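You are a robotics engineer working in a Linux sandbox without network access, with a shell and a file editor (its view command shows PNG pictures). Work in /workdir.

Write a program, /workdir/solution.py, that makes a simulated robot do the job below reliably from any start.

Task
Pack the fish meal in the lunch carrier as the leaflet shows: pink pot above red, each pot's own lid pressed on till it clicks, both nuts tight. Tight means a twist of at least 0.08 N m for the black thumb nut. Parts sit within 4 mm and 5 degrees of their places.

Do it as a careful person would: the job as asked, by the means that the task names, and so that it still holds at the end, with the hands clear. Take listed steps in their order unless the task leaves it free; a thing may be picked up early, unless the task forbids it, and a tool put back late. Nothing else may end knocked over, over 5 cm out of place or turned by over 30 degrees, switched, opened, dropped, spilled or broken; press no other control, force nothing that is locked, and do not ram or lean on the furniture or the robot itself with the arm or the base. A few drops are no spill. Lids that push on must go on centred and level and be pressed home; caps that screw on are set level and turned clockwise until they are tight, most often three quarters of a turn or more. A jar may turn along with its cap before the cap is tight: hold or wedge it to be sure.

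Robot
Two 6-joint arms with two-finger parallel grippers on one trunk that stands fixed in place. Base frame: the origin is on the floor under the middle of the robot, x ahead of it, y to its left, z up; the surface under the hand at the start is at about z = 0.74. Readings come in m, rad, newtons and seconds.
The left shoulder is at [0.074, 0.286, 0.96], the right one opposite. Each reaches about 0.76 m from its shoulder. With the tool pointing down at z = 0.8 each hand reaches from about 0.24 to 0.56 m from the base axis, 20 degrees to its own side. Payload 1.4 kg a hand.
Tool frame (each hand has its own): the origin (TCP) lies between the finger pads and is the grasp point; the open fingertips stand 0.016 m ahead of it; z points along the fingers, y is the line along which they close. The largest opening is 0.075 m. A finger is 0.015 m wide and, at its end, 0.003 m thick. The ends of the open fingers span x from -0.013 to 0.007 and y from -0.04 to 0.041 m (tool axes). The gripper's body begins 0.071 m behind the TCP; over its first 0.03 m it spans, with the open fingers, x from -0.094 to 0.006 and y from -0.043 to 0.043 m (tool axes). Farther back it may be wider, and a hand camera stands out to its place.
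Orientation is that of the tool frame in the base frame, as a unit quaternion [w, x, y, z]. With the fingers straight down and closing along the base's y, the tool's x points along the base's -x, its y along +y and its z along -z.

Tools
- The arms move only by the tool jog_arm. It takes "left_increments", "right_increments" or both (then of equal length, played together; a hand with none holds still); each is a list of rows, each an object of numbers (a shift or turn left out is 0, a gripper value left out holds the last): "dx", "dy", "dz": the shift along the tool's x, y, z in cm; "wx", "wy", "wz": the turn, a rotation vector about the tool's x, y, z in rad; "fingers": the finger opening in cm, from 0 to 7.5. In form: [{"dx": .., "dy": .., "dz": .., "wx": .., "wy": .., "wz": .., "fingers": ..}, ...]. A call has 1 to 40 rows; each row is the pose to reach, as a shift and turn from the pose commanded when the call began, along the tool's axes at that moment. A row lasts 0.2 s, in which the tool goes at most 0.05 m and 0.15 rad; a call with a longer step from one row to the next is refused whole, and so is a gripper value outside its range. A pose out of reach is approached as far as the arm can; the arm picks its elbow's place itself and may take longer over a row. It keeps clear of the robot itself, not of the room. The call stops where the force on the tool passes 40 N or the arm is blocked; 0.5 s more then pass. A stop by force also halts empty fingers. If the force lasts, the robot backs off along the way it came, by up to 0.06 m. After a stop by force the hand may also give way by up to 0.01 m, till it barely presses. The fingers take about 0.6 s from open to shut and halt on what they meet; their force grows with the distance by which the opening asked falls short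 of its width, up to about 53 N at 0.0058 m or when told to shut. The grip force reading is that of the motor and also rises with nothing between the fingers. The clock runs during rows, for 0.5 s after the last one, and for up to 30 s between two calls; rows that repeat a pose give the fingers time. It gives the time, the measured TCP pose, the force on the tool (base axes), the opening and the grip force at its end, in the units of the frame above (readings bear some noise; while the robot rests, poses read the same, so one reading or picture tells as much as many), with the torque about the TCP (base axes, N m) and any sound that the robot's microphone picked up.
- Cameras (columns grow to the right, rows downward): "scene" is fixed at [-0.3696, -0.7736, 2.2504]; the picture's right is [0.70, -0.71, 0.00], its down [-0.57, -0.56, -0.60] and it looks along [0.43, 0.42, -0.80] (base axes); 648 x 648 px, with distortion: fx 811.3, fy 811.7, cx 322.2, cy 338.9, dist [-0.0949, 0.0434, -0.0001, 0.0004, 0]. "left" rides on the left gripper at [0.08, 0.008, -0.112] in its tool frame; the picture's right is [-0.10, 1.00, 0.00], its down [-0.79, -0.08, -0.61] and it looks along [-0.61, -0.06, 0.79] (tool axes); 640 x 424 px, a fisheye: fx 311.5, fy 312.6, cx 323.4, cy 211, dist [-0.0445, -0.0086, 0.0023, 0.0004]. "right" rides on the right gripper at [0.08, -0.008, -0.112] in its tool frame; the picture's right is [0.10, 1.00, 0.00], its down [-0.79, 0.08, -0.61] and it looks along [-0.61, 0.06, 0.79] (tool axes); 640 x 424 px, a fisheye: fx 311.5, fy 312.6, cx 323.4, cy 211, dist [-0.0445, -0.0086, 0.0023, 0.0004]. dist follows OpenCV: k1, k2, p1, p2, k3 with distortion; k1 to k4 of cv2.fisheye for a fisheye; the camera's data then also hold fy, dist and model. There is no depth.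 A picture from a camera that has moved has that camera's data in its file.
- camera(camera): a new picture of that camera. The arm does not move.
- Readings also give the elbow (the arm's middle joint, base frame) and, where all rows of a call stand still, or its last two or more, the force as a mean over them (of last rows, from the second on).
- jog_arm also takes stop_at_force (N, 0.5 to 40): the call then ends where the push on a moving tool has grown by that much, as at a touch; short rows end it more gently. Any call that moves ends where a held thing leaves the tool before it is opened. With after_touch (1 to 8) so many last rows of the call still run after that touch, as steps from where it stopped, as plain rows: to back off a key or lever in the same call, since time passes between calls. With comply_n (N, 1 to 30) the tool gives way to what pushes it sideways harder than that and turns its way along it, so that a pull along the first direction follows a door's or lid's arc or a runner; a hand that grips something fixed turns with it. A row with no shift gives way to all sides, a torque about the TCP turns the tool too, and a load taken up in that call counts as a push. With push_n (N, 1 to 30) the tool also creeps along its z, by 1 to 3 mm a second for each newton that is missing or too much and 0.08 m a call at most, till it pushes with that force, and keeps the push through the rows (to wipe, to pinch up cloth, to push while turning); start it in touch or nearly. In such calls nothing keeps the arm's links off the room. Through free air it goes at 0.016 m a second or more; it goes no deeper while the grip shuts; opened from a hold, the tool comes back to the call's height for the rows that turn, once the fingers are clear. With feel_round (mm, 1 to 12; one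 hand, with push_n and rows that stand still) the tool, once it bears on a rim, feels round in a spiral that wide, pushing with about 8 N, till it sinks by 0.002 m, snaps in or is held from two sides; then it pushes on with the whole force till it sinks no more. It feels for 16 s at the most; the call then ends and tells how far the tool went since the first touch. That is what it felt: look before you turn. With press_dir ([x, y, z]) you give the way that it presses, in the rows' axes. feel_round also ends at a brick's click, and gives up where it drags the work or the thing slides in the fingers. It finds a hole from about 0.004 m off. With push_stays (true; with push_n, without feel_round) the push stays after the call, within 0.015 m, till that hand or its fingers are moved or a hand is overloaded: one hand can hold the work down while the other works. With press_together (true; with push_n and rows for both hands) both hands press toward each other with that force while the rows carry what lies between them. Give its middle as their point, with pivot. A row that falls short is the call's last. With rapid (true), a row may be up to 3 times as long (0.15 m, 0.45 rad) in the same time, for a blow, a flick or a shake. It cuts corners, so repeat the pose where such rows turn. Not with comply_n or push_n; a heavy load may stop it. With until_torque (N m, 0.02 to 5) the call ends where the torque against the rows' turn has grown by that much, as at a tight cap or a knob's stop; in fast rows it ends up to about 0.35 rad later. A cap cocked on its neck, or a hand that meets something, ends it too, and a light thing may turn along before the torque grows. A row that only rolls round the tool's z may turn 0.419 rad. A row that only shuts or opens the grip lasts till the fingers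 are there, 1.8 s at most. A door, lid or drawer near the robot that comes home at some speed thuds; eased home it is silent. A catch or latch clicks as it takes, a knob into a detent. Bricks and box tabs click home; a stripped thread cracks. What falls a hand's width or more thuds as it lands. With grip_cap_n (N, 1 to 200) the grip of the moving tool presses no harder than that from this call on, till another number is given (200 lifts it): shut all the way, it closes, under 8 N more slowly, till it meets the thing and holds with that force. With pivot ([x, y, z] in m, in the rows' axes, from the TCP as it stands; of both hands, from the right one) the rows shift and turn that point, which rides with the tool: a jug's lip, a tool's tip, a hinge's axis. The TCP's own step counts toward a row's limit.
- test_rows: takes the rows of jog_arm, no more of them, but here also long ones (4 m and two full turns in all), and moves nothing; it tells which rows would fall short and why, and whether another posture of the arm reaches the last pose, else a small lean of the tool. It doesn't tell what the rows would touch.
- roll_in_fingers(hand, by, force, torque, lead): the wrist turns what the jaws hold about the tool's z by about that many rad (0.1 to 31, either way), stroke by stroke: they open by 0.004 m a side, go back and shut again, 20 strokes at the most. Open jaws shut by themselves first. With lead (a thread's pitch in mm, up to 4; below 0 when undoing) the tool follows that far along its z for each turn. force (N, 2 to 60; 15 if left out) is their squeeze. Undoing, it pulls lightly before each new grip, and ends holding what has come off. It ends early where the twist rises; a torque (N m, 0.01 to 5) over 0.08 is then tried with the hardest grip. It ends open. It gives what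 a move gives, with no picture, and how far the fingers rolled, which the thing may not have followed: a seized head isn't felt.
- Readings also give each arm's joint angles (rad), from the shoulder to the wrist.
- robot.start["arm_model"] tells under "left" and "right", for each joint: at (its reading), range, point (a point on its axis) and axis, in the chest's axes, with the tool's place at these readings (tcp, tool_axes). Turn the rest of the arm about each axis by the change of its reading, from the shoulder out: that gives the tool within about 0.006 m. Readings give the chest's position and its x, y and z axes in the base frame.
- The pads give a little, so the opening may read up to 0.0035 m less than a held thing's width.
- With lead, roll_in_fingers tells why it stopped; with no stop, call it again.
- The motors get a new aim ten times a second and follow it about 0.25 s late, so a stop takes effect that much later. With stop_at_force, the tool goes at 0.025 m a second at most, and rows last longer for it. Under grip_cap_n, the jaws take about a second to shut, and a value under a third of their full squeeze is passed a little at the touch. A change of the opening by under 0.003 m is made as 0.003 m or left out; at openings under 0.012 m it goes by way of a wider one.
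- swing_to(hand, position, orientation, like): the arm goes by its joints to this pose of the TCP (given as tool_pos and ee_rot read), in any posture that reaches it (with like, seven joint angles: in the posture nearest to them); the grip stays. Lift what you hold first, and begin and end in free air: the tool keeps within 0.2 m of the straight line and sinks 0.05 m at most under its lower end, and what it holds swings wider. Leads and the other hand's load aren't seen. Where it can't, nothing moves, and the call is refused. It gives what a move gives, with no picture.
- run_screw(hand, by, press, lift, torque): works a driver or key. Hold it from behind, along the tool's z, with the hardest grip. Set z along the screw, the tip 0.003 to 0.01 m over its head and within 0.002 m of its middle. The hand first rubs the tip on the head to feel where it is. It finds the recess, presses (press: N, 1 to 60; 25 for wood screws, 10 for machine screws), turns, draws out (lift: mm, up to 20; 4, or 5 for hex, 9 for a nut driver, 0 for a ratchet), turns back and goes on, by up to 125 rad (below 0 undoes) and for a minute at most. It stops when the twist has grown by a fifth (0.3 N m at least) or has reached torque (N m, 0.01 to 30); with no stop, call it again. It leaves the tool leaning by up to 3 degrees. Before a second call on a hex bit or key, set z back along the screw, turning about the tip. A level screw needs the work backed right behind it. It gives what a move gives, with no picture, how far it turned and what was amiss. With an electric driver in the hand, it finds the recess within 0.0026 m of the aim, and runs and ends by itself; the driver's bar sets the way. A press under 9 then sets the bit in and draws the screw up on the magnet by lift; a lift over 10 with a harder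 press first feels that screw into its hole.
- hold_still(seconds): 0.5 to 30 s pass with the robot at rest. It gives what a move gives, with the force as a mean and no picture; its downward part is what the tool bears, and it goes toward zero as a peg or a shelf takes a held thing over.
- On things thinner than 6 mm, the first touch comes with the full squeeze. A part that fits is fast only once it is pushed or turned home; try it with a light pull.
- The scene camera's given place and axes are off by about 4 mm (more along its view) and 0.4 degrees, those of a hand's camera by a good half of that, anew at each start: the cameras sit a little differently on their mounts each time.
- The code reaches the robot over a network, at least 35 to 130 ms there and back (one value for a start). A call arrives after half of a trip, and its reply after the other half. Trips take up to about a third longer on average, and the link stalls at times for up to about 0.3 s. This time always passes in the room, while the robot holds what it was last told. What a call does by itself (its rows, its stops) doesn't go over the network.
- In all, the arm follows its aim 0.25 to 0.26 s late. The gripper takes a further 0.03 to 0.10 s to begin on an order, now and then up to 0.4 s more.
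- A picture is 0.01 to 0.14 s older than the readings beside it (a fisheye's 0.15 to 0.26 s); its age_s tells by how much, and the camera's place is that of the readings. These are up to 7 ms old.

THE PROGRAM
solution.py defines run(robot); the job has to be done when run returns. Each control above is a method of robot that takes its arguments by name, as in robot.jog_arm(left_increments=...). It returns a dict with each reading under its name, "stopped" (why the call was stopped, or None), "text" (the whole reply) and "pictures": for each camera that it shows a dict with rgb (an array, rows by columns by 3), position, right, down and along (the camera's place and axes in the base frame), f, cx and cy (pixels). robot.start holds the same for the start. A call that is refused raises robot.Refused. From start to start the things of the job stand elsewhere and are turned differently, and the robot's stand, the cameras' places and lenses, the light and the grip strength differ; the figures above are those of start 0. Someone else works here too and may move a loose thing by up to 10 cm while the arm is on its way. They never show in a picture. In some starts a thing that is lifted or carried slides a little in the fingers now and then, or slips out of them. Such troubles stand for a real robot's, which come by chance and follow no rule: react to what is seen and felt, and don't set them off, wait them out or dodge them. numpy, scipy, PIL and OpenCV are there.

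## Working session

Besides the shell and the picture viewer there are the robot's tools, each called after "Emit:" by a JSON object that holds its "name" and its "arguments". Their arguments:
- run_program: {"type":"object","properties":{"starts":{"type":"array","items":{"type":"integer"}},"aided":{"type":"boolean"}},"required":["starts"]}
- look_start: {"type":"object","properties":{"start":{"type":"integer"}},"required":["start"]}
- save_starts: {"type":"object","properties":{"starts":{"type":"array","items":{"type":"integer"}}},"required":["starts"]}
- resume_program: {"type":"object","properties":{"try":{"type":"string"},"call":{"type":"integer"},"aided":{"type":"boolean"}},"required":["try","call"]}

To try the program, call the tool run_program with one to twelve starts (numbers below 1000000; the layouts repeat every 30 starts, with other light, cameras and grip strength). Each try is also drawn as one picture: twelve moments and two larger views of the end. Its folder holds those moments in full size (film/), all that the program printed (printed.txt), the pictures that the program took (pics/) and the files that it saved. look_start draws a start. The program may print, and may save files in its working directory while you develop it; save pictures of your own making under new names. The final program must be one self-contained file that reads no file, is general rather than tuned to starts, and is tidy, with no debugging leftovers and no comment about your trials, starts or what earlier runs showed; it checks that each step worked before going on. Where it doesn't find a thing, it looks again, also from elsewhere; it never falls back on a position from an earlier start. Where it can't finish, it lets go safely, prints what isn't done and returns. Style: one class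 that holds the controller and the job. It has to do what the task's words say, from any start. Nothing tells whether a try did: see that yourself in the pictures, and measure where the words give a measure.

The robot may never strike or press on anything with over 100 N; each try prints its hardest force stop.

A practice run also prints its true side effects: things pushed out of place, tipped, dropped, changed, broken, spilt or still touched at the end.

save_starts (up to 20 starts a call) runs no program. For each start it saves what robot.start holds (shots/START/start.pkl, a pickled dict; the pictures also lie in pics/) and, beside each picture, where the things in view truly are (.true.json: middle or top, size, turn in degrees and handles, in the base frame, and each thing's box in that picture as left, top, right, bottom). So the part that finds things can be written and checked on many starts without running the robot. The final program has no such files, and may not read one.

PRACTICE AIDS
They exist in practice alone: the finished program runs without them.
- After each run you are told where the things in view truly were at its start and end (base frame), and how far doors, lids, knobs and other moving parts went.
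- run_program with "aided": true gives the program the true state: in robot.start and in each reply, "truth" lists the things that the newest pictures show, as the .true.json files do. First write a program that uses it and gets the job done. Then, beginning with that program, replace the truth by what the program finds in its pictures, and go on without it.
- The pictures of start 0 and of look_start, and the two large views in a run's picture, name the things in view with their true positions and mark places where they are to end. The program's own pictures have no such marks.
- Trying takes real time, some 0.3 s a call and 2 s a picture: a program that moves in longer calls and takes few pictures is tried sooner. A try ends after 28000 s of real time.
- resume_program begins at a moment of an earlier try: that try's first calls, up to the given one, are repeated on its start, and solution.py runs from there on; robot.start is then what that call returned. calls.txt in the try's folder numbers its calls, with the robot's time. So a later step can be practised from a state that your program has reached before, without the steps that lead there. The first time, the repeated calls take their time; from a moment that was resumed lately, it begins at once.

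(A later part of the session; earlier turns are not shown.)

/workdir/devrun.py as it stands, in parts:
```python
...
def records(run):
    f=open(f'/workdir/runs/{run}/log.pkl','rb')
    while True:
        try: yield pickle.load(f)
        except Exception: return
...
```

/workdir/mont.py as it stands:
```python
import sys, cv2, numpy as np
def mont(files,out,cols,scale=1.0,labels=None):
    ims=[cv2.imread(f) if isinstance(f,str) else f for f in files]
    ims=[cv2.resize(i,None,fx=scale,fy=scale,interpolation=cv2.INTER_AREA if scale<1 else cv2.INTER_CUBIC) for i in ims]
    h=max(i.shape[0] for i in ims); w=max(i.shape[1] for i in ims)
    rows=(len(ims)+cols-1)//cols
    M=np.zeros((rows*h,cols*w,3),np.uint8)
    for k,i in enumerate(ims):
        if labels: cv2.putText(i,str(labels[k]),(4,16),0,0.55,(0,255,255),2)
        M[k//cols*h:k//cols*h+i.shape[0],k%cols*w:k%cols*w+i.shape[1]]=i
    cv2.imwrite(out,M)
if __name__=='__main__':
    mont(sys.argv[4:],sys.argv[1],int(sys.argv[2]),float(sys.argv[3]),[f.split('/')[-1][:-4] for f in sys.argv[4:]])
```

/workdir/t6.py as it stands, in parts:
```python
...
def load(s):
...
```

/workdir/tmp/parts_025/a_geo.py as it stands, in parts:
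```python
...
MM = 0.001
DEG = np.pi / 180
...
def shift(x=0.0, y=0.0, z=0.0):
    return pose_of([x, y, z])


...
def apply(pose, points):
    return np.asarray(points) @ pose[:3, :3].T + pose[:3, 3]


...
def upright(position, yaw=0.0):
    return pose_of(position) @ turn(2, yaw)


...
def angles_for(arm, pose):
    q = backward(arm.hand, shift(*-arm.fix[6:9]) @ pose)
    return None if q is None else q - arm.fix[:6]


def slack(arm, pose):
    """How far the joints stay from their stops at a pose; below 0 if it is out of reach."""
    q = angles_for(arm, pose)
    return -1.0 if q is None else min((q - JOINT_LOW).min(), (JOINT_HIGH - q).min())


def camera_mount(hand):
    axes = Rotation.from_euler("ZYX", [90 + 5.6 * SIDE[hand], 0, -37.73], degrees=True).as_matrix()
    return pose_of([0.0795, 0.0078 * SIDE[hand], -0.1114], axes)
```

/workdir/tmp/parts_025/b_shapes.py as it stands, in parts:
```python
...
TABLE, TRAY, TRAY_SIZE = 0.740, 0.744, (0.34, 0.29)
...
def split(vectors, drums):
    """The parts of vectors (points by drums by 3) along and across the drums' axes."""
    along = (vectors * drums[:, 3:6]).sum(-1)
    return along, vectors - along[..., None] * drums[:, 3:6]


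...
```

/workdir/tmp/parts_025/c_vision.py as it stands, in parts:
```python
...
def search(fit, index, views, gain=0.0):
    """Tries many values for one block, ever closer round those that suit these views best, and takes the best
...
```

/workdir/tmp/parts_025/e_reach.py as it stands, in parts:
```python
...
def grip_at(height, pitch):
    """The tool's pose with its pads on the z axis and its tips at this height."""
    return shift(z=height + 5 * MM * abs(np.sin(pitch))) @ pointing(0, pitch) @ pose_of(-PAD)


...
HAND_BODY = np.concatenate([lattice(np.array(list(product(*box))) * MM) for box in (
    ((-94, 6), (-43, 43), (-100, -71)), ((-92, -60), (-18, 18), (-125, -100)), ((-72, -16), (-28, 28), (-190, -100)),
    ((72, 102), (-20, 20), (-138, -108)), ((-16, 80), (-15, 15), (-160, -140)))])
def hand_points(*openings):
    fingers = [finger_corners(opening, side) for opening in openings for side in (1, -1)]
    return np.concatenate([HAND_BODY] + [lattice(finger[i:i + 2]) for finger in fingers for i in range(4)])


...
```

View /workdir/runs/025_start45/film.png

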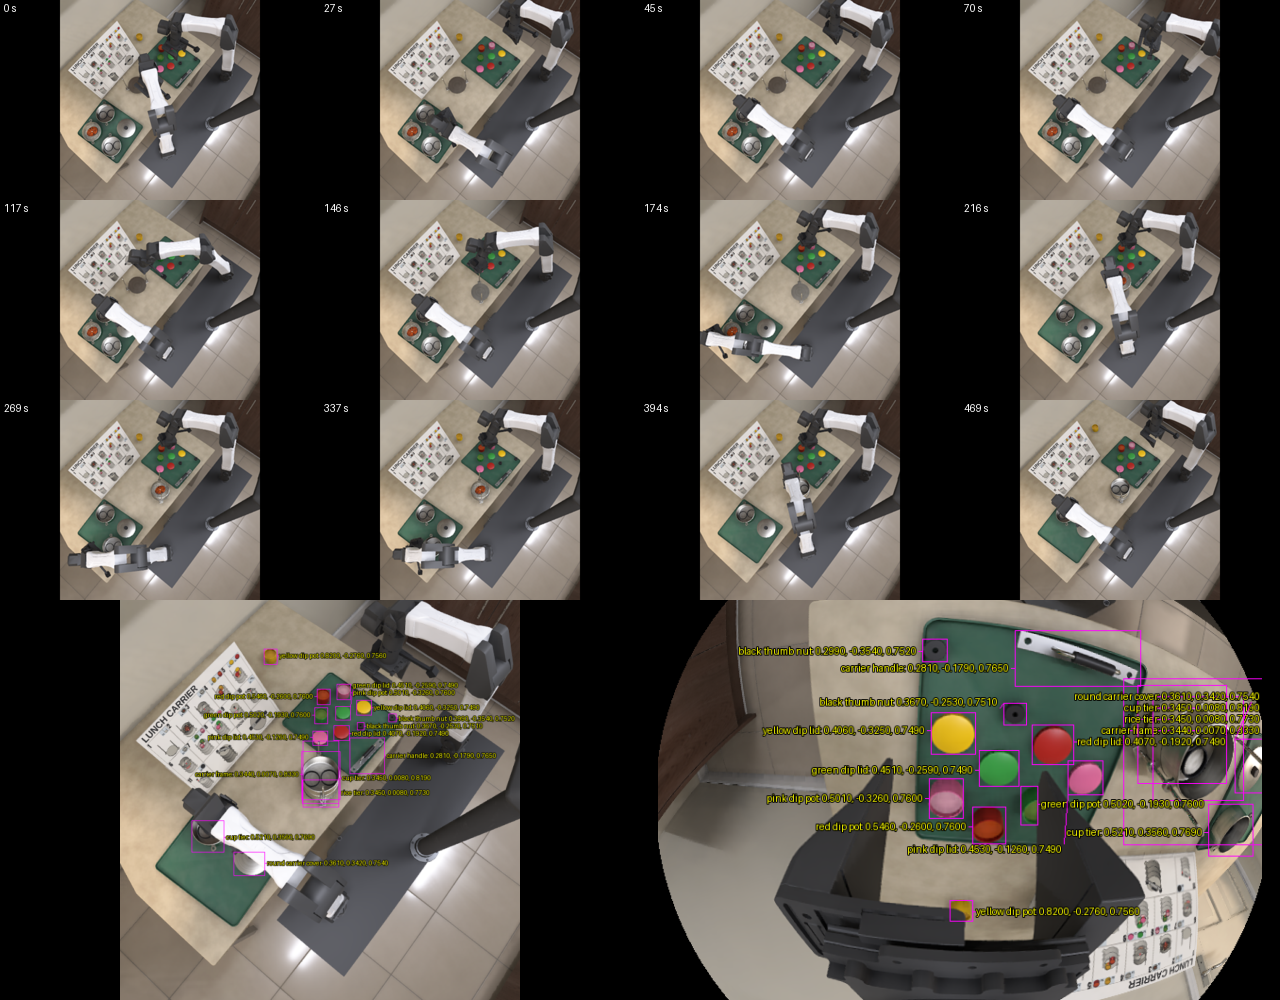

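```bash
cd /workdir; cat dv.py | head -30; cat > t57.py <<'E'
from dv import *
arm=SimpleNamespace(hand='right',fix=np.zeros(15),mount=camera_mount('right'))
P=hand_points(.062)
for tips in (17,23):
  for pitch in range(39,76,6):
    out=[]
    for lim in (.12,.03):
        for lift in (.055,0):
            best=0
            for hd in (0,):
              for x in np.arange(.6,.9,.002):
                p=upright((x,-.276,TABLE),hd*DEG)@grip_at(tips*MM,pitch*DEG)
                if min(slack(arm,p),slack(arm,shift(z=lift)@p))>lim: best=max(best,x)
            out.append(best)
    p=upright((.7,-.276,TABLE))@grip_at(tips*MM,pitch*DEG)
    print(tips,pitch,np.round(np.array(out)*1e3),'body low %.0f'%((apply(p,HAND_BODY)[:,2].min()-TABLE)*1e3),'cam z %.0f'%((apply(p,arm.mount[:3,3])[2]-TABLE)*1e3), angles_for(arm,upright((out[0],-.276,TABLE))@grip_at(tips*MM,pitch*DEG)))
import pickle
print(pickle.load(open('shots/0/start.pkl','rb'))['arm_model']['right'])
E
python3 t57.py | cut -c1-1500
```

```text
"""dev helpers for the vision core"""
import pickle, time
from base import logpics, cal12
from packer import *
from mont import mont
np.set_printoptions(precision=2,suppress=True,linewidth=200)
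KIND={'carrier frame':'frame','rice tier':'rice tier','cup tier':'cup tier','round carrier cover':'cover','carrier handle':'handle','black thumb nut':'nut'}
def from_truth(t):
    n=t['name']; k=KIND.get(n) or n.split()[-1]; col=n.split()[0] if k in('pot','lid','nut') else None
    th=new_thing(k,upright([t['centre'][0],t['centre'][1],t['centre'][2]-SHAPES[k].height/2],t['yaw']*DEG),col); th.t=t
    if t['tilt']==0: th.pose[2,3]=t['foot_top_z'][0]
    return th
def logview(c):
    hands=[(pose_of(*c.tool[h]),c.r[h+'_gripper_width']) for h in SIDE]
    v=new_view(c.d,pose_of(c.p,c.R),hands); v.hand=c.h; v.tools=dict(zip(SIDE,hands)); return v
def overlay(view,things,only=None,s=2,box=None,gam=0.8):
    im=cv2.resize((255*(view.rgb[...,::-1]/255)**gam).astype(np.uint8),None,fx=s,fy=s,interpolation=cv2.INTER_CUBIC); D=drums_of(things)
    for t in (only or things):
        l=outline(t,view,D)
        if l:
            m=edge_match(l,view.edges[0])[0]
            for u,k in zip(l.pixels,m): cv2.circle(im,tuple(np.round(((u+.5)*s-.5)*16).astype(int)),14,(0,255,255) if k>0.35 else (255,0,255),-1,cv2.LINE_AA,4)
    c=cv2.findContours(cv2.resize(view.mask,None,fx=s,fy=s,interpolation=cv2.INTER_NEAREST),cv2.RETR_LIST,cv2.CHAIN_APPROX_NONE)[0]; cv2.drawContours(im,c,-1,(255,128,0))
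    return im if box is None else im[int(box[1]*s):int(box[3]*s),int(box[0]*s):int(box[2]*s)].copy()
def known(t): return t['name'] in KIND or t['name'].split()[-1] in('pot','lid')
17 39 [712. 718. 714. 720.] body low 53 cam z 70 [0.04 1.33 0.62 0.51 1.6  0.03]
17 45 [738. 742. 740. 744.] body low 37 cam z 55 [0.04 1.38 0.57 0.4  1.6  0.03]
17 51 [760. 764. 762. 766.] body low 20 cam z 40 [0.04 1.42 0.56 0.27 1.6  0.03]
17 57 [782. 782. 784. 784.] body low 4 cam z 25 [0.04 1.5  0.48 0.17 1.6  0.02]
17 63 [798. 798. 800. 800.] body low -12 cam z 9 [0.04 1.53 0.49 0.02 1.61 0.02]
17 69 [812. 812. 814. 814.] body low -28 cam z -6 [ 0.04  1.59  0.45 -0.11  1.61  0.01]
17 75 [820. 820. 822. 822.] body low -44 cam z -21 [ 0.04  1.62  0.49 -0.28  1.61  0.01]
23 39 [712. 718. 712. 720.] body low 59 cam z 76 [0.04 1.32 0.61 0.53 1.6  0.03]
23 45 [736. 742. 738. 744.] body low 43 cam z 61 [0.04 1.35 0.61 0.4  1.6  0.03]
23 51 [760. 764. 762. 766.] body low 26 cam z 46 [0.04 1.41 0.56 0.28 1.6  0.03]
23 57 [782. 782. 784. 784.] body low 10 cam z 31 [0.04 1.48 0.49 0.18 1.6  0.02]
23 63 [800. 800. 800. 800.] body low -6 cam z 15 [0.04 1.55 0.43 0.06 1.61 0.02]
23 69 [812. 812. 814. 814.] body low -22 cam z 0 [ 0.04  1.57  0.48 -0.11  1.61  0.01]
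23 75 [822. 822. 824. 824.] body low -38 cam z -15 [ 0.04  1.63  0.46 -0.25  1.61  0.01]
{'at': [0.26407, 0.21031, 0.0, 1.65038, 1.27549, 1.56399, 0.26459], 'range': [[-2.58309, 3.01942], [-1.53589, 2.05949], [0.0, 0.0], [0.03491, 3.05433], [-1.53589, 1.53589], [0.03491, 3.10669], [-2.05949, 2.05949]], 'point': [[0.06, -0.3, -0.0409], [0.0793, -0.2948, 0.0], [0.0793, -0.2948, 0.0], [0.1325, -0.2804, 0.2582], [0.3757, -0.2146, 0.2456], [0.4142, -0.2042, 0.1718], [0.3762, -0.2142, 0.1363]], 'axis': [[0.0, 0.0, 1.0], [-0.2611, 0.9653, 0.0], [0.0, 0.0, 0.0], [-0.2611, 0.9653, 0.0], [-0.2611, 0.9653, 0.0], [-0.9653, -0.2611, -0.0054], [0.0034, 0.008, -1.0]], 'slides': [False, False, False, False, False, False, False], 'tcp': [0.3327, -0.2132, 0.0052], 'tool_axes': [[-1.0, 0.0005, -0.0034], [0.0005, 1.0, 0.008], [0.0034, 0.008, -1.0]]}
```

```bash
cd /workdir; cat > t58.py <<'E'
import sys,re
from dv import *
from devrun import records
run,a,b,pat=sys.argv[1],int(sys.argv[2]),int(sys.argv[3]),sys.argv[4]
last={}
for r in records(run):
    if r['kind']=='shot' and a<=r['n']<=b:
        for t in r['shot'][5]:
            if re.search(pat,t['name']):
                k=(t['name'],tuple(np.round(t['centre'],2)),t['tilt'])
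                if k not in last: last[k]=1; print(r['n'],'#',r['shot'][1],{x:y for x,y in t.items() if x not in('box',)})
E
python3 t58.py 022_start13 1040 1200 handle | cut -c1-420| tail -4; echo; python3 t58.py 022_start5 1215 1400 nut | cut -c1-420 | tail -5; echo; python3 t58.py 023_start16 2540 2700 nut | cut -c1-420| tail -5; cat rp.py
```

```text
1045 # 261 {'name': 'carrier handle', 'centre': [0.277, -0.18, 0.765], 'size': [0.166, 0.022, 0.043], 'yaw': -90.0, 'tilt': 0, 'foot_top_z': [0.744, 0.787]}
1057 # 264 {'name': 'carrier handle', 'centre': [0.275, -0.181, 0.782], 'size': [0.166, 0.022, 0.043], 'yaw': -90.0, 'tilt': 0, 'foot_top_z': [0.76, 0.804]}
1065 # 265 {'name': 'carrier handle', 'centre': [0.421, -0.125, 0.755], 'size': [0.166, 0.022, 0.043], 'yaw': -46.0, 'tilt': 102, 'foot_top_z': [0.736, 0.775]}

1296 # 309 {'name': 'black thumb nut', 'centre': [0.306, 0.055, 0.948], 'size': [0.026, 0.026, 0.015], 'yaw': -87.0, 'tilt': 1, 'foot_top_z': [0.94, 0.956]}
1300 # 311 {'name': 'black thumb nut', 'centre': [0.306, 0.056, 0.941], 'size': [0.026, 0.026, 0.015], 'yaw': -87.0, 'tilt': 1, 'foot_top_z': [0.933, 0.949]}
1306 # 313 {'name': 'black thumb nut', 'centre': [0.307, 0.053, 0.937], 'size': [0.026, 0.026, 0.015], 'yaw': -86.0, 'tilt': 1, 'foot_top_z': [0.93, 0.945]}
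1310 # 315 {'name': 'black thumb nut', 'centre': [0.306, 0.052, 0.939], 'size': [0.026, 0.026, 0.015], 'yaw': -86.0, 'tilt': 0, 'foot_top_z': [0.931, 0.946]}
1330 # 321 {'name': 'black thumb nut', 'centre': [0.306, 0.054, 0.925], 'size': [0.026, 0.026, 0.015], 'yaw': -87.0, 'tilt': 0, 'foot_top_z': [0.918, 0.933]}

2649 # 655 {'name': 'black thumb nut', 'centre': [0.387, -0.053, 0.947], 'size': [0.026, 0.026, 0.015], 'yaw': -152.0, 'tilt': 177, 'foot_top_z': [0.938, 0.955]}
2654 # 657 {'name': 'black thumb nut', 'centre': [0.386, -0.055, 0.945], 'size': [0.026, 0.026, 0.015], 'yaw': -151.0, 'tilt': 178, 'foot_top_z': [0.937, 0.953]}
2659 # 659 {'name': 'black thumb nut', 'centre': [0.388, -0.056, 0.943], 'size': [0.026, 0.026, 0.015], 'yaw': -152.0, 'tilt': 179, 'foot_top_z': [0.935, 0.951]}
2682 # 665 {'name': 'black thumb nut', 'centre': [0.388, -0.056, 0.927], 'size': [0.026, 0.026, 0.015], 'yaw': -152.0, 'tilt': 178, 'foot_top_z': [0.919, 0.935]}
2691 # 667 {'name': 'black thumb nut', 'centre': [0.388, -0.056, 0.918], 'size': [0.026, 0.026, 0.015], 'yaw': -151.0, 'tilt': 180, 'foot_top_z': [0.911, 0.926]}
"""offline replay of logged looks"""
import glob,devrun
from dv import *
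from devrun import records
import functools
@functools.lru_cache(8)
def looks(run): return {r['shots'][0][1]:r for r in records(run) if r['kind']=='look'}
@functools.lru_cache(8)
def files(run): return [f for f in sorted(glob.glob(f'runs/{run}/pics/*.png'),key=lambda f:int(f.split('/')[-1].split('_')[0])) ][-sum(r['kind']=='call' and r['control']=='camera' for r in records(run)):]
class Off(LunchPacker):
    def __init__(s,run,k,after=False):
        s.r=r=looks(run)[k]; s.__dict__.update(pickle.loads(r['after' if after else 'state'])); s.run=run; s.views=[]
        for t in s.things: t.shape=SHAPES[t.kind]
        s.arm=s.arms[r['hand']]; s.target=None if r['target'] is None else s.things[r['target']]; s.T=[t for sh in r['shots'] for t in sh[5]]
    def shoot(s,arm):
        h,n,pic,q,hands,T=[x for x in s.r['shots'] if x[0]==arm.hand][0]
        return {**pic,'rgb':cv2.imread(files(s.run)[n-1])[...,::-1].copy()},q,hands
    def view(s,arm,shot=None):
        v=super().view(arm,shot); s.views.append(v); return v
    def go(s): s.sup=s.look(s.arm,s.target); return s
def crop(v,things,centre,half,s=3,raw=False):
    u=to_pixels(v,np.array(centre)[None])[0]; h=half*v.focal[0]/np.linalg.norm(centre-v.pose[:3,3]); s=s or 330/h
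    im=overlay(v,things,None if not raw else [],s) if not raw else cv2.resize((255*(v.rgb[...,::-1]/255)**.8).astype(np.uint8),None,fx=s,fy=s,interpolation=cv2.INTER_CUBIC)
    return cv2.getRectSubPix(im,(int(2*h*s),int(2*h*s)),(float(int(u[0]*s)),float(int(u[1]*s))))
def row(ims):
    H=max(i.shape[0] for i in ims); return np.concatenate([np.pad(i,((0,H-i.shape[0]),(0,2),(0,0))) for i in ims],1)
def col(ims):
    W=max(i.shape[1] for i in ims); return np.concatenate([np.pad(i,((0,2),(0,W-i.shape[1]),(0,0))) for i in ims],0)
def show(*ims): cv2.imwrite('tmp/v.png',col(ims))
def plane(v,pose,z,xr,yr,s=5000,grid=.01,gam=.8,thing=None):
    X,Y=np.meshgrid(np.arange(*xr,1/s),np.arange(*yr,1/s)); uv=to_pixels(v,apply(pose,np.dstack([X,Y,0*X+z])))
    im=sample(v.rgb[...,::-1].copy(),uv,cv2.INTER_CUBIC); im=(255*(im/255)**gam).astype(np.uint8)
    for x in np.arange(np.ceil(xr[0]/grid),xr[1]/grid)*grid:
        u=int(round((x-xr[0])*s)); im[::8,u:u+1]=(0,255,255); cv2.putText(im,'%d'%round(x*1e3),(u+1,im.shape[0]-3),0,0.35,(0,255,255))
    for y in np.arange(np.ceil(yr[0]/grid),yr[1]/grid)*grid:
        u=int(round((y-yr[0])*s)); im[u:u+1,::8]=(0,255,255); cv2.putText(im,'%d'%round(y*1e3),(1,u-2),0,0.35,(0,255,255))
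    return im
```

```bash
cd /workdir; cat parts/c_vision.py parts/d_find.py
```

```text
# ---------------------------------------------------------------- pictures

def to_pixels(view, points):
    local = apply(inverse(view.pose), points)
    radius = np.hypot(local[..., 0], local[..., 1]) + 1e-12
    angle = np.minimum(np.arctan2(radius, local[..., 2]), 1.5)
    bent = angle * np.polyval([*view.dist[::-1], 1], angle ** 2)
    return local[..., :2] * (bent / radius)[..., None] * view.focal + view.centre


def to_rays(view, pixels):
    """Unit rays in the camera's axes."""
    flat = (pixels - view.centre) / view.focal
    angle = bent = np.linalg.norm(flat, axis=-1) + 1e-12
    for _ in range(8):
        angle = bent / np.polyval([*view.dist[::-1], 1], angle ** 2)
    return np.c_[flat * (np.sin(angle) / bent)[:, None], np.cos(angle)]


def sample(image, pixels, method=cv2.INTER_LINEAR):
    return cv2.remap(image, pixels.astype(np.float32), None, method)


def edge_field(rgb):
    """Thin edges as vectors at twice their normal's angle, of length up to 1 whatever the contrast."""
    image = cv2.GaussianBlur(rgb.astype(np.float32), (0, 0), 0.8)
    dx, dy = cv2.Sobel(image, -1, 1, 0, scale=1 / 8), cv2.Sobel(image, -1, 0, 1, scale=1 / 8)
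    field = np.dstack([(dx * dx - dy * dy).sum(2), (2 * dx * dy).sum(2)])
    slope = np.sqrt(np.linalg.norm(field, axis=2)) + 1e-3
    ridge = cv2.morphologyEx(slope, cv2.MORPH_TOPHAT, np.ones((5, 5))) ** 2
    return field * (ridge / slope ** 2 / (cv2.dilate(ridge, np.ones((3, 3))) + 16))[..., None]


def free_mask(view, hands):
    """Marks the pixels that neither the lens's rim nor one of the hands (pose, opening) covers."""
    mask = np.zeros(view.rgb.shape[:2], np.uint8)
    cv2.circle(mask, tuple(int(c) for c in view.centre), int(1.02 * view.focal[0]), 1, -1)
    mask[:3], mask[:, :3], mask[:, -3:], mask[335:] = 0, 0, 0, 0
    for tool, opening in hands:
        fingers = [finger_corners(opening, side) for side in (1, -1)]
        lumps = [finger[i:i + 2].reshape(-1, 3) for finger in fingers for i in range(3)]
        if np.linalg.norm(apply(inverse(tool), view.pose[:3, 3])) > 0.17:
            lumps.append(np.array(list(product((-0.094, 0.1), (-0.045, 0.045), (-0.2, -0.09)))))
            lumps.append(np.array(list(product((-0.094, 0.006), (-0.045, 0.045), (-0.1, -0.055)))))
        for lump in lumps:
            if apply(inverse(view.pose) @ tool, lump)[:, 2].mean() > 0:
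                hull = cv2.convexHull(to_pixels(view, apply(tool, lump)).astype(np.int32))
                cv2.fillConvexPoly(mask, hull, 0)
                cv2.polylines(mask, [hull], True, 0, 7)
    return mask


def curves_of(thing, view, spacing=4.0):
    """Yields the points and tangents of each edge of a thing, some pixels apart."""
    eye = view.pose[:3, 3]
    step = spacing * np.linalg.norm(thing.pose[:3, 3] - eye) / view.focal[0]

    def line(start, end):
        count = int(np.linalg.norm(end - start) / step) + 1
        return start + np.outer((np.arange(count) + 0.5) / count, end - start), np.tile(end - start, (count, 1))

    for row in drums_of([thing]):
        base, axis, (length, radius, bore, drawn) = row[:3], row[3:6], row[6:]
        if not drawn:
            continue
        across = np.cross(axis, eye - base)
        distance = np.linalg.norm(across) + 1e-9
        across, toward = across / distance, np.cross(across, axis) / distance

        def ring(size, level):
            count = max(12, int(2 * np.pi * size / step))
            angles = np.arange(count)[:, None] * 2 * np.pi / count
            return (base + level * axis + size * (np.cos(angles) * toward + np.sin(angles) * across),
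                    np.cos(angles) * across - np.sin(angles) * toward)

        if drawn == BEAD:
            points, tangents = ring((radius + bore) / 2, length / 2)
            normals = np.cross(tangents, eye - points)
            normals *= 0.52 * length / np.linalg.norm(normals, axis=1)[:, None]
            yield from ((points + normals, tangents), (points - normals, tangents))
            continue
        levels = (length, 0) if length > MM else (length,)
        yield from (ring(size, level) for level in levels for size in (radius, bore) if size)
        if distance > 1.2 * radius and length > MM:
            near = base + radius ** 2 / distance * toward
            side = radius * np.sqrt(1 - (radius / distance) ** 2) * across
            flanks = line(near + side, near + side + length * axis), line(near - side + length * axis, near - side)
            yield tuple(np.concatenate(part) for part in zip(*flanks))
    for edge in thing.shape.edges:
        yield line(*apply(thing.pose, edge))


def outline(thing, view, drums):
    """The visible edge points of a thing: pixels, normals, and how the pixels follow a twist."""
    curves = list(curves_of(thing, view))
    points, tangents = (np.concatenate(part) for part in zip(*curves))
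    curve = np.repeat(np.arange(len(curves)), [len(c[0]) for c in curves])
    pixels = to_pixels(view, points)
    seen = sample(view.mask, pixels[None], cv2.INTER_NEAREST)[0] > 0
    seen[seen] = ~hidden(points[seen], view.pose[:3, 3], drums)
    if seen.sum() < 8:
        return None
    points, pixels = points[seen], pixels[seen]
    slope = (to_pixels(view, points[:, None] + 1e-5 * np.eye(3)) - pixels[:, None]).transpose(0, 2, 1) / 1e-5
    along = np.einsum("nij,nj->ni", slope, tangents[seen])
    normals = along[:, ::-1] * (1, -1) / (np.linalg.norm(along, axis=1)[:, None] + 1e-12)
    return SimpleNamespace(thing=thing, view=view, pixels=pixels, normals=normals, curve=curve[seen],
                           motion=np.concatenate([slope, np.cross(points[:, None], slope)], axis=2))


def edge_match(line, field, twists=np.zeros((1, 6))):
    """For each twist and each point of an outline, how well an edge of the picture lies on it."""
    moved = line.pixels + (twists @ line.motion.reshape(-1, 6).T).reshape(len(twists), -1, 2)
    x, y = line.normals.T
    found = sample(field, moved)
    return np.maximum(found[..., 0] * (x * x - y * y) + found[..., 1] * 2 * x * y, 0)


def edge_equations(line, reach):
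    """Normal equations for the twist that lays an outline on the nearest edges within reach (pixels)."""
    steps = np.arange(-9, 10) * 0.5
    profile = line.pixels[:, None] + steps[:, None] * line.normals[:, None]
    sideways = line.normals[:, None, ::-1] * (1, -1)
    colours = sum(sample(line.view.smooth, profile + k * sideways, cv2.INTER_CUBIC) for k in (-1, 0, 1)) / 3
    slope = np.linalg.norm(colours[:, 2:] - colours[:, :-2], axis=2)
    before, peak, after = slope[:, :-2], slope[:, 1:-1], slope[:, 2:]
    offsets = steps[2:-2] + 0.25 * (after - before) / np.maximum(2 * peak - before - after, 1e-6)
    merit = ((peak >= before) & (peak >= after)) * peak ** 2 / (peak ** 2 + 30) / (1 + (offsets / reach) ** 2) ** 2
    best = np.arange(len(merit)), merit.argmax(1)
    counts = np.bincount(line.curve)
    weight = merit[best] / 0.35 ** 2 / np.sqrt(1 + counts[line.curve] / 5)
    rows = np.c_[np.einsum("ni,nij->nj", line.normals, line.motion), np.eye(len(counts))[line.curve]]
    matrix = rows.T @ (rows * weight[:, None]) + np.diag([0] * 6 + [1 / 0.3 ** 2] * len(counts))
    vector = rows.T @ (weight * np.clip(offsets[best], -4, 4))
    # Each edge may look a little too wide or too narrow; these unknowns are eliminated.
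    gain = matrix[:6, 6:] / np.diag(matrix)[6:]
    return matrix[:6, :6] - gain @ matrix[6:, :6], vector[:6] - gain @ vector[6:]


def new_fit(views, things, blocks, scenery=()):
    """Unknown small motions of things and cameras, in blocks: (spreads, [(thing or view, its twists)])."""
    ends = np.cumsum([len(sigma) for sigma, _ in blocks])
    fit = SimpleNamespace(views=views, things=things, scenery=list(scenery), values=np.zeros(ends[-1]),
                          spread=np.concatenate([sigma for sigma, _ in blocks]),
                          parts=[slice(end - len(sigma), end) for end, (sigma, _) in zip(ends, blocks)],
                          basis={id(node): np.zeros((6, ends[-1])) for node in views + things})
    for part, (_, members) in zip(fit.parts, blocks):
        for node, twists in members:
            fit.basis[id(node)][:, part] = twists
    return fit


def relative(fit, a, b):
    return fit.basis[id(a)] - fit.basis[id(b)]


def outlines(fit, views, part=slice(None)):
    drums = drums_of(fit.things + fit.scenery)
    lines = (outline(t, v, drums) for t in fit.things for v in views if relative(fit, t, v)[:, part].any())
    return [line for line in lines if line]


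def advance(fit, step):
    fit.values += step
    for node in fit.views + fit.things:
        node.pose = screw(fit.basis[id(node)] @ step) @ node.pose


def search(fit, index, views, gain=0.0):
    """Tries many values for one block, ever closer round those that suit these views best, and takes the best
    if it betters the match by some share. Most trials keep a few of the edges where they lie, so that they
    follow narrow valleys of the match."""
    part, random = fit.parts[index], np.random.default_rng(0)
    lines, sigma = outlines(fit, views, part), fit.spread[part]
    bases = [relative(fit, line.thing, line.view)[:, part] * sigma for line in lines]
    holds = [np.zeros((len(sigma), len(sigma)))]
    for line, basis in zip(lines, bases):
        rows = np.einsum("ni,nij->nj", line.normals, line.motion) @ basis
        holds += [rows[line.curve == c].T @ rows[line.curve == c] / 5 for c in np.unique(line.curve)]
    elite, holds = np.zeros((1, len(sigma))), np.array(holds)

    def noise(scale):
        kept = random.integers(len(holds), size=random.integers(4))
        stiffness = np.eye(len(sigma)) / scale ** 2 + holds[kept].sum(0)
        return random.normal(size=(25, len(sigma))) @ np.linalg.inv(np.linalg.cholesky(stiffness))

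    def scores(trials, blur):
        total = -0.35 * ((trials + fit.values[part] / sigma) ** 2).sum(1)
        for line, basis in zip(lines, bases):
            weight = (1 + blur) / np.sqrt(1 + np.bincount(line.curve)[line.curve] / 20)
            total += edge_match(line, line.view.edges[blur], trials @ basis.T) @ weight
        return total

    for count, scale, blur in ((60, 1, 1), (40, 1, 1), (30, 0.4, 1), (30, 0.4, 0), (20, 0.1, 0)):
        steps = np.concatenate([noise(scale) for _ in range(count)])
        trials = np.r_[elite, elite[random.integers(len(elite), size=len(steps))] + steps]
        elite = trials[np.argsort(-scores(trials, blur))[:20]]
    before, after = scores(np.array([0 * sigma, elite[0]]), 0)
    if after > before + gain * abs(before):
        step = np.zeros(len(fit.spread))
        step[part] = elite[0] * sigma
        advance(fit, step)


def polish(fit, reach, extra=()):
    """One Gauss-Newton step; extra holds further equations (node, node, matrix, vector)."""
    matrix, vector = np.diag(fit.spread ** -2), -fit.values / fit.spread ** 2
    terms = [(line.thing, line.view, *edge_equations(line, reach)) for line in outlines(fit, fit.views)]
    for a, b, local_matrix, local_vector in terms + list(extra):
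        basis = relative(fit, a, b)
        matrix += basis.T @ local_matrix @ basis
        vector += basis.T @ local_vector
    advance(fit, np.linalg.solve(matrix, vector))


# The support that a thing needs to count as found, and as still being where it is expected.
SEEN, FAINT = 0.24, 0.16


def support(group, views, things):
    """The share of some things' outlines that the views bear out."""
    drums = drums_of(things)
    lines = [line for line in (outline(thing, view, drums) for thing in group for view in views) if line]
    return sum(edge_match(line, line.view.edges[0]).sum() for line in lines) / (
        sum(len(line.pixels) for line in lines) + 10)


def spread(across, height, tilt, yaw):
    """The spread of a pose, from mm and degrees."""
    return np.array([across * MM, across * MM, height * MM, tilt * DEG, tilt * DEG, yaw * DEG])


def block(sigma, *nodes):
    """Unknowns that move some things or a view as one body."""
    centre = nodes[0].pose[:3, 3] + (nodes[0].shape.height / 2 * UP if hasattr(nodes[0], "shape") else 0)
    return sigma, [(node, about(centre)) for node in nodes]


def new_view(picture, pose, hands):
    view = SimpleNamespace(rgb=picture["rgb"], pose=pose, focal=np.array([picture["f"], picture["fy"]]),
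                           centre=np.array([picture["cx"], picture["cy"]]), dist=np.array(picture["dist"][:4]))
    field = edge_field(view.rgb)
    view.edges = field, cv2.GaussianBlur(field, (0, 0), 1.5)
    view.smooth = cv2.GaussianBlur(view.rgb.astype(np.float32), (0, 0), 0.5)
    view.mask = free_mask(view, hands)
    return view


# ---------------------------------------------------------------- calibrating and finding

def mount_from_fingers(hand, pictures, opening):
    """Where the camera sits on the tool, from where it sees the open fingers."""
    lightest = np.percentile([p["rgb"] for p in pictures], 75, axis=0).astype(np.uint8)
    view = new_view({**pictures[0], "rgb": lightest}, camera_mount(hand), [])
    paths = [(np.array(FINGER_OUTLINE) * MM + (0, opening / 2, 0)) * (1, side, 1) for side in (1, -1)]
    fingers = SimpleNamespace(pose=np.eye(4), shape=shape([], (0, 0), 0, 0))
    fingers.shape.edges = [pair for path in paths for pair in zip(path, path[1:])]
    fit = new_fit([view], [fingers], [(spread(2.5, 2.5, 0.1, 0.1), [(view, np.eye(6))])])
    search(fit, 0, [view])
    for reach in (1.5, 1.0, 0.7):
        polish(fit, reach)
    return view.pose


def matched_rays(views):
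    """For each two views, the rays to the features that both show."""
    sift, features = cv2.SIFT_create(1200, contrastThreshold=0.012, enable_precise_upscale=True), []
    for view in views:
        mask = cv2.erode(view.mask, np.ones((9, 9)))
        mask[290:] = 0
        points, marks = sift.detectAndCompute(cv2.cvtColor(view.rgb, cv2.COLOR_RGB2GRAY), mask)
        if len(points) > 2:
            rays = to_rays(view, np.array([p.pt for p in points]))
            features.append((view, rays, np.sqrt(marks / marks.sum(1, keepdims=True))))
    pairs = []
    for (a, rays_a, marks_a), (b, rays_b, marks_b) in combinations(features, 2):
        unlike = 1 - marks_a @ marks_b.T
        best, (first, second) = unlike.argmin(1), np.sort(unlike, axis=1)[:, :2].T
        good = (unlike.argmin(0)[best] == np.arange(len(best))) & (first < 0.55 * second)
        pairs.append((a, b, rays_a[good], rays_b[best[good]]))
    return pairs


def epipolar_equations(a, b, rays_a, rays_b, tolerance):
    """Normal equations for the twist of view a against view b that makes their rays meet."""
    u, v = rays_a @ a.pose[:3, :3].T, rays_b @ b.pose[:3, :3].T
    base = a.pose[:3, 3] - b.pose[:3, 3]
    normal = np.cross(u, v)
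    scale = np.sqrt((np.cross(base, u) ** 2 + np.cross(base, v) ** 2).sum(1)) + 1e-9
    miss = normal @ base / scale
    normal = normal - np.outer(normal @ base, base) / (base @ base)
    rows = np.c_[normal, np.cross(a.pose[:3, 3], normal) + np.cross(u, np.cross(v, base))] / scale[:, None]
    weight = 1 / (2 * tolerance * (1 + (miss / tolerance) ** 2)) ** 2
    return a, b, rows.T @ (rows * weight[:, None]), -rows.T @ (weight * miss)


CELL = 1.5 * MM


def seen_from_above(views, box, level):
    """The views' mean edges and mean colours on a level plane; rows run along y, columns along x."""
    x, y = np.meshgrid(*[low + CELL * np.arange(4 * int((high - low) / CELL / 4)) for low, high in (box[:2], box[2:])])
    coarse = cv2.resize(np.dstack([x, y, np.full_like(x, level)]), None, fx=0.25, fy=0.25)
    total, edges, colours = 1e-9, 0, 0
    for view in views:
        pixels = cv2.resize(to_pixels(view, coarse).astype(np.float32), x.shape[::-1])
        weight = sample(view.mask, pixels, cv2.INTER_NEAREST)[..., None] / np.float32(
            ((x - view.pose[0, 3]) ** 2 + (y - view.pose[1, 3]) ** 2 + 0.05)[..., None])
        flat = sample(view.rgb, pixels)
        total, edges, colours = total + weight, edges + weight * edge_field(flat), colours + weight * flat
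    return np.float32(edges / (total + 3)), np.uint8(colours / total)


def rim_template(kind, yaw):
    """The edge field of a part's plainest rim."""
    form = SHAPES[kind]
    x, y = np.meshgrid(*[np.arange(-58, 59) * CELL] * 2)
    if kind == "handle":
        along, across = x * np.cos(yaw) + y * np.sin(yaw), y * np.cos(yaw) - x * np.sin(yaw)
        sides, ends = np.abs(across) - form.radius, np.abs(along) - 0.083
        miss, angle = np.maximum(sides, ends), yaw + np.pi / 2 * (sides > ends)
    else:
        miss, angle = np.hypot(x, y) - form.radius, np.arctan2(y, x)
    weight = np.exp(-0.5 * (miss / (1.7 * MM)) ** 2)
    return np.float32(np.dstack([np.cos(2 * angle), np.sin(2 * angle)]) * (weight / weight.sum())[..., None])


def colour_of(thing, views, things):
    """Names the colour of a thing's top."""
    ring = np.exp(1j * np.arange(12) * np.pi / 6) * 0.6 * min(thing.shape.radius, 0.025)
    points = apply(thing.pose, np.c_[ring.real, ring.imag, np.full(12, thing.shape.level)])
    colours, drums = [np.empty((0, 3))], drums_of(things)
    for view in views:
        pixels = to_pixels(view, points)[None]
        seen = sample(view.mask, pixels, cv2.INTER_NEAREST)[0] > 0
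        colours.append(sample(view.smooth, pixels)[0, seen & ~hidden(points, view.pose[:3, 3], drums)])
    colours = np.concatenate(colours)
    if not len(colours):
        return None
    hue, saturation, value = cv2.cvtColor(np.float32([[np.median(colours, axis=0) / 255]]), cv2.COLOR_RGB2HSV)[0, 0]
    if value < 0.4 and saturation < 0.3:
        return "black"
    return min((abs(saturation * np.exp(1j * (hue - h) * DEG) - s), name) for name, h, s in TINTS)[1]


def refine(things, views, scenery, sigma):
    """Moves some things as one body to where the views show them."""
    fit = new_fit(views, things, [block(sigma, *things)], scenery)
    search(fit, 0, views)
    for reach in (1.5, 1.0):
        polish(fit, reach)


def candidates(kind, views, box, foot):
    """The likeliest poses of a part that stands at some height inside a box (x, x, y, y)."""
    box = np.add(box, (-0.07, 0.07, -0.07, 0.07))
    edges = seen_from_above(views, box, foot + SHAPES[kind].level)[0]
    best, yaws = np.full(edges.shape[:2], -np.inf, np.float32), np.zeros(edges.shape[:2])
    for yaw in np.arange(0, 180 if kind == "handle" else 1, 3) * DEG:
        template = rim_template(kind, yaw)
        votes = sum(cv2.filter2D(edges[..., i], -1, template[..., i]) for i in (0, 1))
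        yaws[votes > best], best = yaw, np.maximum(best, votes)
    peaks = sorted(np.argwhere(best == cv2.dilate(best, np.ones((15, 15)))), key=lambda peak: -best[tuple(peak)])
    return [upright((box[0] + column * CELL, box[2] + row * CELL, foot), yaws[row, column])
            for row, column in peaks[:60]]


def turn_to_fit(thing, views):
    """Turns a frame or tier so that its rods or ears lie on the pictures' edges."""
    drums = thing.shape.drums
    ears = SimpleNamespace(shape=shape(drums[np.abs(drums[:, 0]) > 0.05], (0, 0), 0, 0))
    scores = {}
    for yaw in np.arange(0, 180, 2) * DEG:
        ears.pose = thing.pose = upright(thing.pose[:3, 3], yaw)
        lines = [outline(ears, view, drums_of([thing])) for view in views]
        scores[yaw] = sum(edge_match(line, line.view.edges[1]).sum() for line in lines if line)
    thing.pose = upright(thing.pose[:3, 3], max(scores, key=scores.get))


def nearest_views(views, pose, count):
    """The views that show a place best."""
    def distance(view):
        shown = sample(view.mask, to_pixels(view, pose[None, None, :3, 3]), cv2.INTER_NEAREST)[0, 0]
        return np.linalg.norm(view.pose[:3, 3] - pose[:3, 3]) + (not shown)
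    return sorted(views, key=distance)[:count]


def missing(things):
    """The parts (kind, colour) that are not among these things."""
    return list((Counter(PARTS) - Counter((thing.kind, thing.colour) for thing in things)).elements())


def detect(wanted, views, box, known):
    """Finds the wanted parts (kind, colour) inside a box, clear of the known things."""
    wanted, chosen = list(wanted), []
    for kinds in (("frame", "rice tier", "cup tier", "cover", "handle"), ("pot", "lid"), ("nut",)):
        found, around = [], known + chosen
        for kind in sorted(set(kinds) & {kind for kind, _ in wanted}):
            poses = candidates(kind, views, box, TABLE if kind == "frame" else TRAY)
            things = [new_thing(kind, pose) for pose in poses]
            things = [t for t in things if all(room_between(t, other) > -0.012 for other in around)]
            for thing in things[:4 + 2 * sum(k == kind for k, _ in wanted)]:
                near = nearest_views(views, thing.pose, 5)
                refine([thing], near, around, spread(2, 2.5, 0.3, 1.5))
                if kind in ("frame", "rice tier", "cup tier"):
                    turn_to_fit(thing, near)
                    refine([thing], near, around, spread(1, 1, 0.3, 1.5))
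                colour = colour_of(thing, near, around)
                if kind in ("pot", "lid", "nut"):
                    thing = new_thing(kind, thing.pose, colour)
                elif "tier" in kind:
                    thing = new_thing("rice tier" if colour in FISH else "cup tier", thing.pose)
                found.append((support([thing], near, around + [thing]), thing))
        for score, thing in sorted(found, key=lambda entry: -entry[0]):
            clear = all(room_between(thing, other) > -0.005 for other in known + chosen)
            if score > SEEN and clear and (thing.kind, thing.colour) in wanted:
                wanted.remove((thing.kind, thing.colour))
                chosen.append(thing)
    return chosen


def find_trays(views):
    """The corners of the two trays: rectangles that are greener just inside than just outside."""
    box = (0.1, 0.86, -0.66, 0.66)
    colours = np.log(seen_from_above(views, box, TRAY + 0.005)[1] + np.float32(8))
    green = colours[..., 1] - colours[..., 0]
    green = np.clip(green - np.median(green), 0, 0.3)
    x, y = np.meshgrid(*[np.arange(-140, 141) * CELL] * 2)
    best, yaws, trays = np.zeros_like(green), np.zeros_like(green), []
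    for yaw in np.arange(-15, 16) * DEG:
        outside = np.maximum(np.abs(x * np.cos(yaw) + y * np.sin(yaw)) - TRAY_SIZE[0] / 2,
                             np.abs(y * np.cos(yaw) - x * np.sin(yaw)) - TRAY_SIZE[1] / 2)
        template = np.float32(-np.sign(outside) * (np.abs(outside) < 0.01))
        votes = cv2.filter2D(green, -1, template, borderType=cv2.BORDER_CONSTANT)
        yaws[votes > best], best = yaw, np.maximum(best, votes)
    for _ in range(2):
        row, column = np.unravel_index(best.argmax(), best.shape)
        middle = box[0] + column * CELL, box[2] + row * CELL
        trays.append(cv2.boxPoints((middle, TRAY_SIZE, yaws[row, column] / DEG)))
        best[max(row - 230, 0):row + 230] = 0
    return trays


def depth_in(trays, pose):
    """How far inside a tray's edge a place is; below 0 beside the trays."""
    return max((cv2.pointPolygonTest(tray, tuple(pose[:2, 3]), True) for tray in trays), default=-1.0)


def rims_of(trays):
    """The trays' rims as lying cylinders."""
    rows = [np.empty((0, 10))]
    for tray in trays:
        corners = tray + 0.025 * (tray.mean(0) - tray)
        for start, run in zip(corners, np.roll(corners, -1, 0) - corners):
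            length = np.linalg.norm(run)
            rows.append([[*start, TRAY + 0.003, *run / length, 0, length, 0.004, 0, False]])
    return np.concatenate(rows)


def camera_pose(arm, q):
    return placed(arm, q) @ screw(arm.fix[9:]) @ arm.mount


def calibrate(arms, views, things, pairs, tolerances):
    """Settles each arm's errors (joint angles, foot, camera mount) so that all its views agree."""
    blocks = []
    for arm in arms:
        members = []
        for view in views:
            if view.arm is arm:
                tool, twists = forward(arm.hand, view.q + arm.fix[:6])
                mount = about(tool[:3, 3]) @ np.kron(np.eye(2), tool[:3, :3])
                members.append((view, np.c_[twists, np.eye(6)[:, :3], mount]))
        blocks.append((np.r_[JOINT_ERROR, 0.01, 0.01, 0.005, spread(0.5, 0.5, 0.25, 0.25)], members))
    blocks += [(JOINT_PLAY, [(view, forward(view.arm.hand, view.q)[1])]) for view in views]
    blocks += [block(spread(5, 1.5, 0.3, 3), thing) for thing in things]
    fit = new_fit(views, things, blocks)
    known = np.concatenate([arm.fix for arm in arms] + [view.play for view in views])
    fit.values[:len(known)] = known
    for tolerance in tolerances:
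        polish(fit, 1.5, [epipolar_equations(*pair, tolerance) for pair in pairs])
        for arm, part in zip(arms, fit.parts):
            arm.fix = fit.values[part].copy()
        for view, part in zip(views, fit.parts[len(arms):]):
            view.play = fit.values[part].copy()
            view.pose = camera_pose(view.arm, view.q + view.play)


def locate(views, group, target, held, tool, scenery):
    """Settles a group of things and a held one in the first view's frame; a second view sees them from aside."""
    own, aside = views[:1], views[1:]
    blocks = [block(spread(0.6, 0.6, 0.3, 0.5) if t.seat else spread(2.5, 1.5, 2 if t.shape.round else 0.5, 2), t)
              for t in group]
    whole, stages = len(blocks), []
    if group:
        blocks.append(block(spread(3, 2, 0.4, 2 if group[0].seat else 0.5), *group))
        stages.append((whole, aside or own))
    if aside:
        blocks.append(block(spread(3, 2.5, 0.6, 0.6), *group, *aside))
        stages.append((whole + 1, own))
    if held:
        slip = (2.5, 0.7, 2.5, 0.7, 2.5, 0.7) if held.shape.round else (3, 1, 3, 2.5, 2, 3)
        stages.append((len(blocks), own))
        blocks.append((np.multiply(slip, np.repeat([MM, DEG], 3)),
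                       [(held, about(apply(tool, PAD)) @ np.kron(np.eye(2), tool[:3, :3]))]))
    if aside:
        stages += [(index, views) for index, _ in stages]
    if target and not target.seat:
        stages.append((group.index(target), views))
    fit = new_fit(views, group + [held] * bool(held), blocks, scenery)
    for index, judges in stages:
        search(fit, index, judges, 0.2 if held and index == len(blocks) - 1 else 0)
    for reach in (1.5, 1.0, 0.7, 0.7):
        polish(fit, reach)
```

```bash
cd /workdir; grep -E "Try|HALT|Stop|Not done|packed" runs/022_start5/live.txt | cut -c1-160; python3 t58.py 022_start5 1150 3000 nut | cut -c1-200 | awk 'length($0)>0' | sed -E "s/'size': [^]]*\], //" | head -30; grep -h -E "left the tool" runs/0{19,20,21,22,23,24}_*/printed.txt | wc -l; grep -l "left the tool" runs/*/printed.txt
```

```text
[541 541s] Trying again: the cup tier is not where it was
[1141 1095s] Trying again: the black nut is not in the fingers as it should be
[1229 1195s] Trying again: the black nut is not where it was
[1635 1856s] Trying again: the black nut is not where it was
[1683 1941s] Trying again: the black nut is not where it was
[1731 2026s] Trying again: the black nut is not where it was
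[1779 2111s] Trying again: the black nut is not where it was
[1779 2111s] HALT
1159 # 271 {'name': 'black thumb nut', 'centre': [0.224, -0.284, 0.752], 'yaw': 105.0, 'tilt': 7, 'foot_top_z': [0.743, 0.762]}
1159 # 271 {'name': 'black thumb nut', 'centre': [0.225, -0.356, 0.752], 'yaw': -70.0, 'tilt': 8, 'foot_top_z': [0.743, 0.762]}
1207 # 283 {'name': 'black thumb nut', 'centre': [0.224, -0.284, 0.77], 'yaw': 103.0, 'tilt': 0, 'foot_top_z': [0.763, 0.778]}
1207 # 283 {'name': 'black thumb nut', 'centre': [0.227, -0.355, 0.768], 'yaw': -70.0, 'tilt': 11, 'foot_top_z': [0.758, 0.779]}
1209 # 284 {'name': 'black thumb nut', 'centre': [0.337, -0.246, 0.779], 'yaw': -170.0, 'tilt': 11, 'foot_top_z': [0.768, 0.789]}
1209 # 284 {'name': 'black thumb nut', 'centre': [0.259, -0.355, 0.753], 'yaw': -77.0, 'tilt': 90, 'foot_top_z': [0.737, 0.77]}
1223 # 285 {'name': 'black thumb nut', 'centre': [0.333, -0.245, 0.751], 'yaw': -170.0, 'tilt': 0, 'foot_top_z': [0.744, 0.759]}
1287 # 306 {'name': 'black thumb nut', 'centre': [0.331, -0.246, 0.768], 'yaw': -170.0, 'tilt': 0, 'foot_top_z': [0.76, 0.775]}
1289 # 307 {'name': 'black thumb nut', 'centre': [0.307, 0.05, 0.947], 'yaw': -87.0, 'tilt': 2, 'foot_top_z': [0.939, 0.955]}
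1296 # 309 {'name': 'black thumb nut', 'centre': [0.306, 0.055, 0.948], 'yaw': -87.0, 'tilt': 1, 'foot_top_z': [0.94, 0.956]}
1300 # 311 {'name': 'black thumb nut', 'centre': [0.306, 0.056, 0.941], 'yaw': -87.0, 'tilt': 1, 'foot_top_z': [0.933, 0.949]}
1306 # 313 {'name': 'black thumb nut', 'centre': [0.307, 0.053, 0.937], 'yaw': -86.0, 'tilt': 1, 'foot_top_z': [0.93, 0.945]}
1310 # 315 {'name': 'black thumb nut', 'centre': [0.306, 0.052, 0.939], 'yaw': -86.0, 'tilt': 0, 'foot_top_z': [0.931, 0.946]}
1330 # 321 {'name': 'black thumb nut', 'centre': [0.306, 0.054, 0.925], 'yaw': -87.0, 'tilt': 0, 'foot_top_z': [0.918, 0.933]}
1502 # 353 {'name': 'black thumb nut', 'centre': [0.306, 0.055, 0.922], 'yaw': 14.0, 'tilt': 0, 'foot_top_z': [0.914, 0.929]}
12
runs/017_start12/printed.txt
runs/019_start9/printed.txt
runs/021_start0/printed.txt
runs/022_start13/printed.txt
runs/022_start4/printed.txt
runs/023_start14/printed.txt
runs/023_start17/printed.txt
runs/023_start69/printed.txt
runs/024_start33/printed.txt
runs/025_start32/printed.txt
runs/025_start45/printed.txt
```

```bash
cd /workdir; for r in 019_start9 021_start0 022_start13 022_start4 023_start14 023_start17 023_start69; do echo $r; awk '/STEP/{s=$0} /Trying again.*left the tool/{print "   " substr(s,1,50) " -> " substr($0,1,60)}' runs/$r/live.txt; done; ls runs | grep -E "^0(19|21|22)" | tr '\n' ' '; for s in 32 45; do grep -n -B1 -A1 swing_to runs/025_start$s/calls.txt | grep swing | tr '\n' ' '; echo; done
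```

```text
019_start9
   [983 846s] STEP 5 fit_part pot yellow real 1709 -> [1006 874s] Trying again: stopped in row 5 (right hand): the
021_start0
   [1698 1954s] STEP 23 tighten_nut black nut real 36 -> [1940 2363s] Trying again: stopped in row 3 (left hand): the
022_start13
   [1039 1038s] STEP 19 fit_part handle real 2071 -> [1058 1062s] Trying again: stopped in row 11 (right hand): t
022_start4
   [979 962s] STEP 18 fit_part cover real 2065 -> [997 984s] Trying again: stopped in row 4 (left hand): the h
023_start14
   [1479 1699s] STEP 23 tighten_nut black nut real 29 -> [1682 2077s] Trying again: stopped in row 2 (left hand): the
023_start17
   [1489 1593s] STEP 23 tighten_nut black nut real 28 -> [2612 3448s] Trying again: stopped in row 6 (left hand): the
   [1489 1593s] STEP 23 tighten_nut black nut real 28 -> [2782 3726s] Trying again: stopped in row 6 (left hand): the
   [1489 1593s] STEP 23 tighten_nut black nut real 28 -> [3260 4514s] Trying again: stopped in row 6 (left hand): the
023_start69
   [1255 1216s] STEP 21 tighten_nut black nut real 21 -> [1464 1606s] Trying again: stopped in row 3 (left hand): the
019_start0 019_start12 019_start3 019_start9 021_start0 021_start1 021_start12 021_start2 021_start3 021_start9 022_start10 022_start11 022_start13 022_start32 022_start39 022_start4 022_start5 022_start6 022_start7 022_start8 1:1 0.8 s swing_to 2:2 1.6 s swing_to 388:388 406.4 s swing_to 869:869 822.3 s swing_to 1290:1290 1226.0 s swing_to 
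1:1 0.8 s swing_to 2:2 1.6 s swing_to 228:228 270.2 s swing_to 352:352 409.9 s swing_to 375:375 451.9 s swing_to 378:378 455.1 s swing_to 381:381 458.4 s swing_to 383:383 460.2 s swing_to 385:385 462.0 s swing_to 
```

```bash
cd /workdir; for s in 39 48 32; do grep swing_to runs/025_start$s/calls.txt | tr '\n' ';'; echo; done; ls runs/025_start39/pics | wc -l; ls runs/025_start39/pics | head -8; python3 - <<'E'
for s in (39,48,32):
    L=[l.split() for l in open(f'runs/025_start{s}/calls.txt')]
    n=0
    for l in L:
        if l[-1]=='camera': n+=1
        if l[-1]=='swing_to': print(s,l[0],'pics so far',n)
E
```

```text
1 0.8 s swing_to;2 1.5 s swing_to;1345 1206.0 s swing_to;
1 0.8 s swing_to;2 1.5 s swing_to;1024 936.7 s swing_to;
1 0.8 s swing_to;2 1.6 s swing_to;388 406.4 s swing_to;869 822.3 s swing_to;1290 1226.0 s swing_to;
850
000_left.json
000_left.png
000_right.json
000_right.png
000_scene.json
000_scene.png
010_left.json
010_left.png
39 1 pics so far 0
39 2 pics so far 0
39 1345 pics so far 316
48 1 pics so far 0
48 2 pics so far 0
48 1024 pics so far 238
32 1 pics so far 0
32 2 pics so far 0
32 388 pics so far 76
32 869 pics so far 195
32 1290 pics so far 302
```

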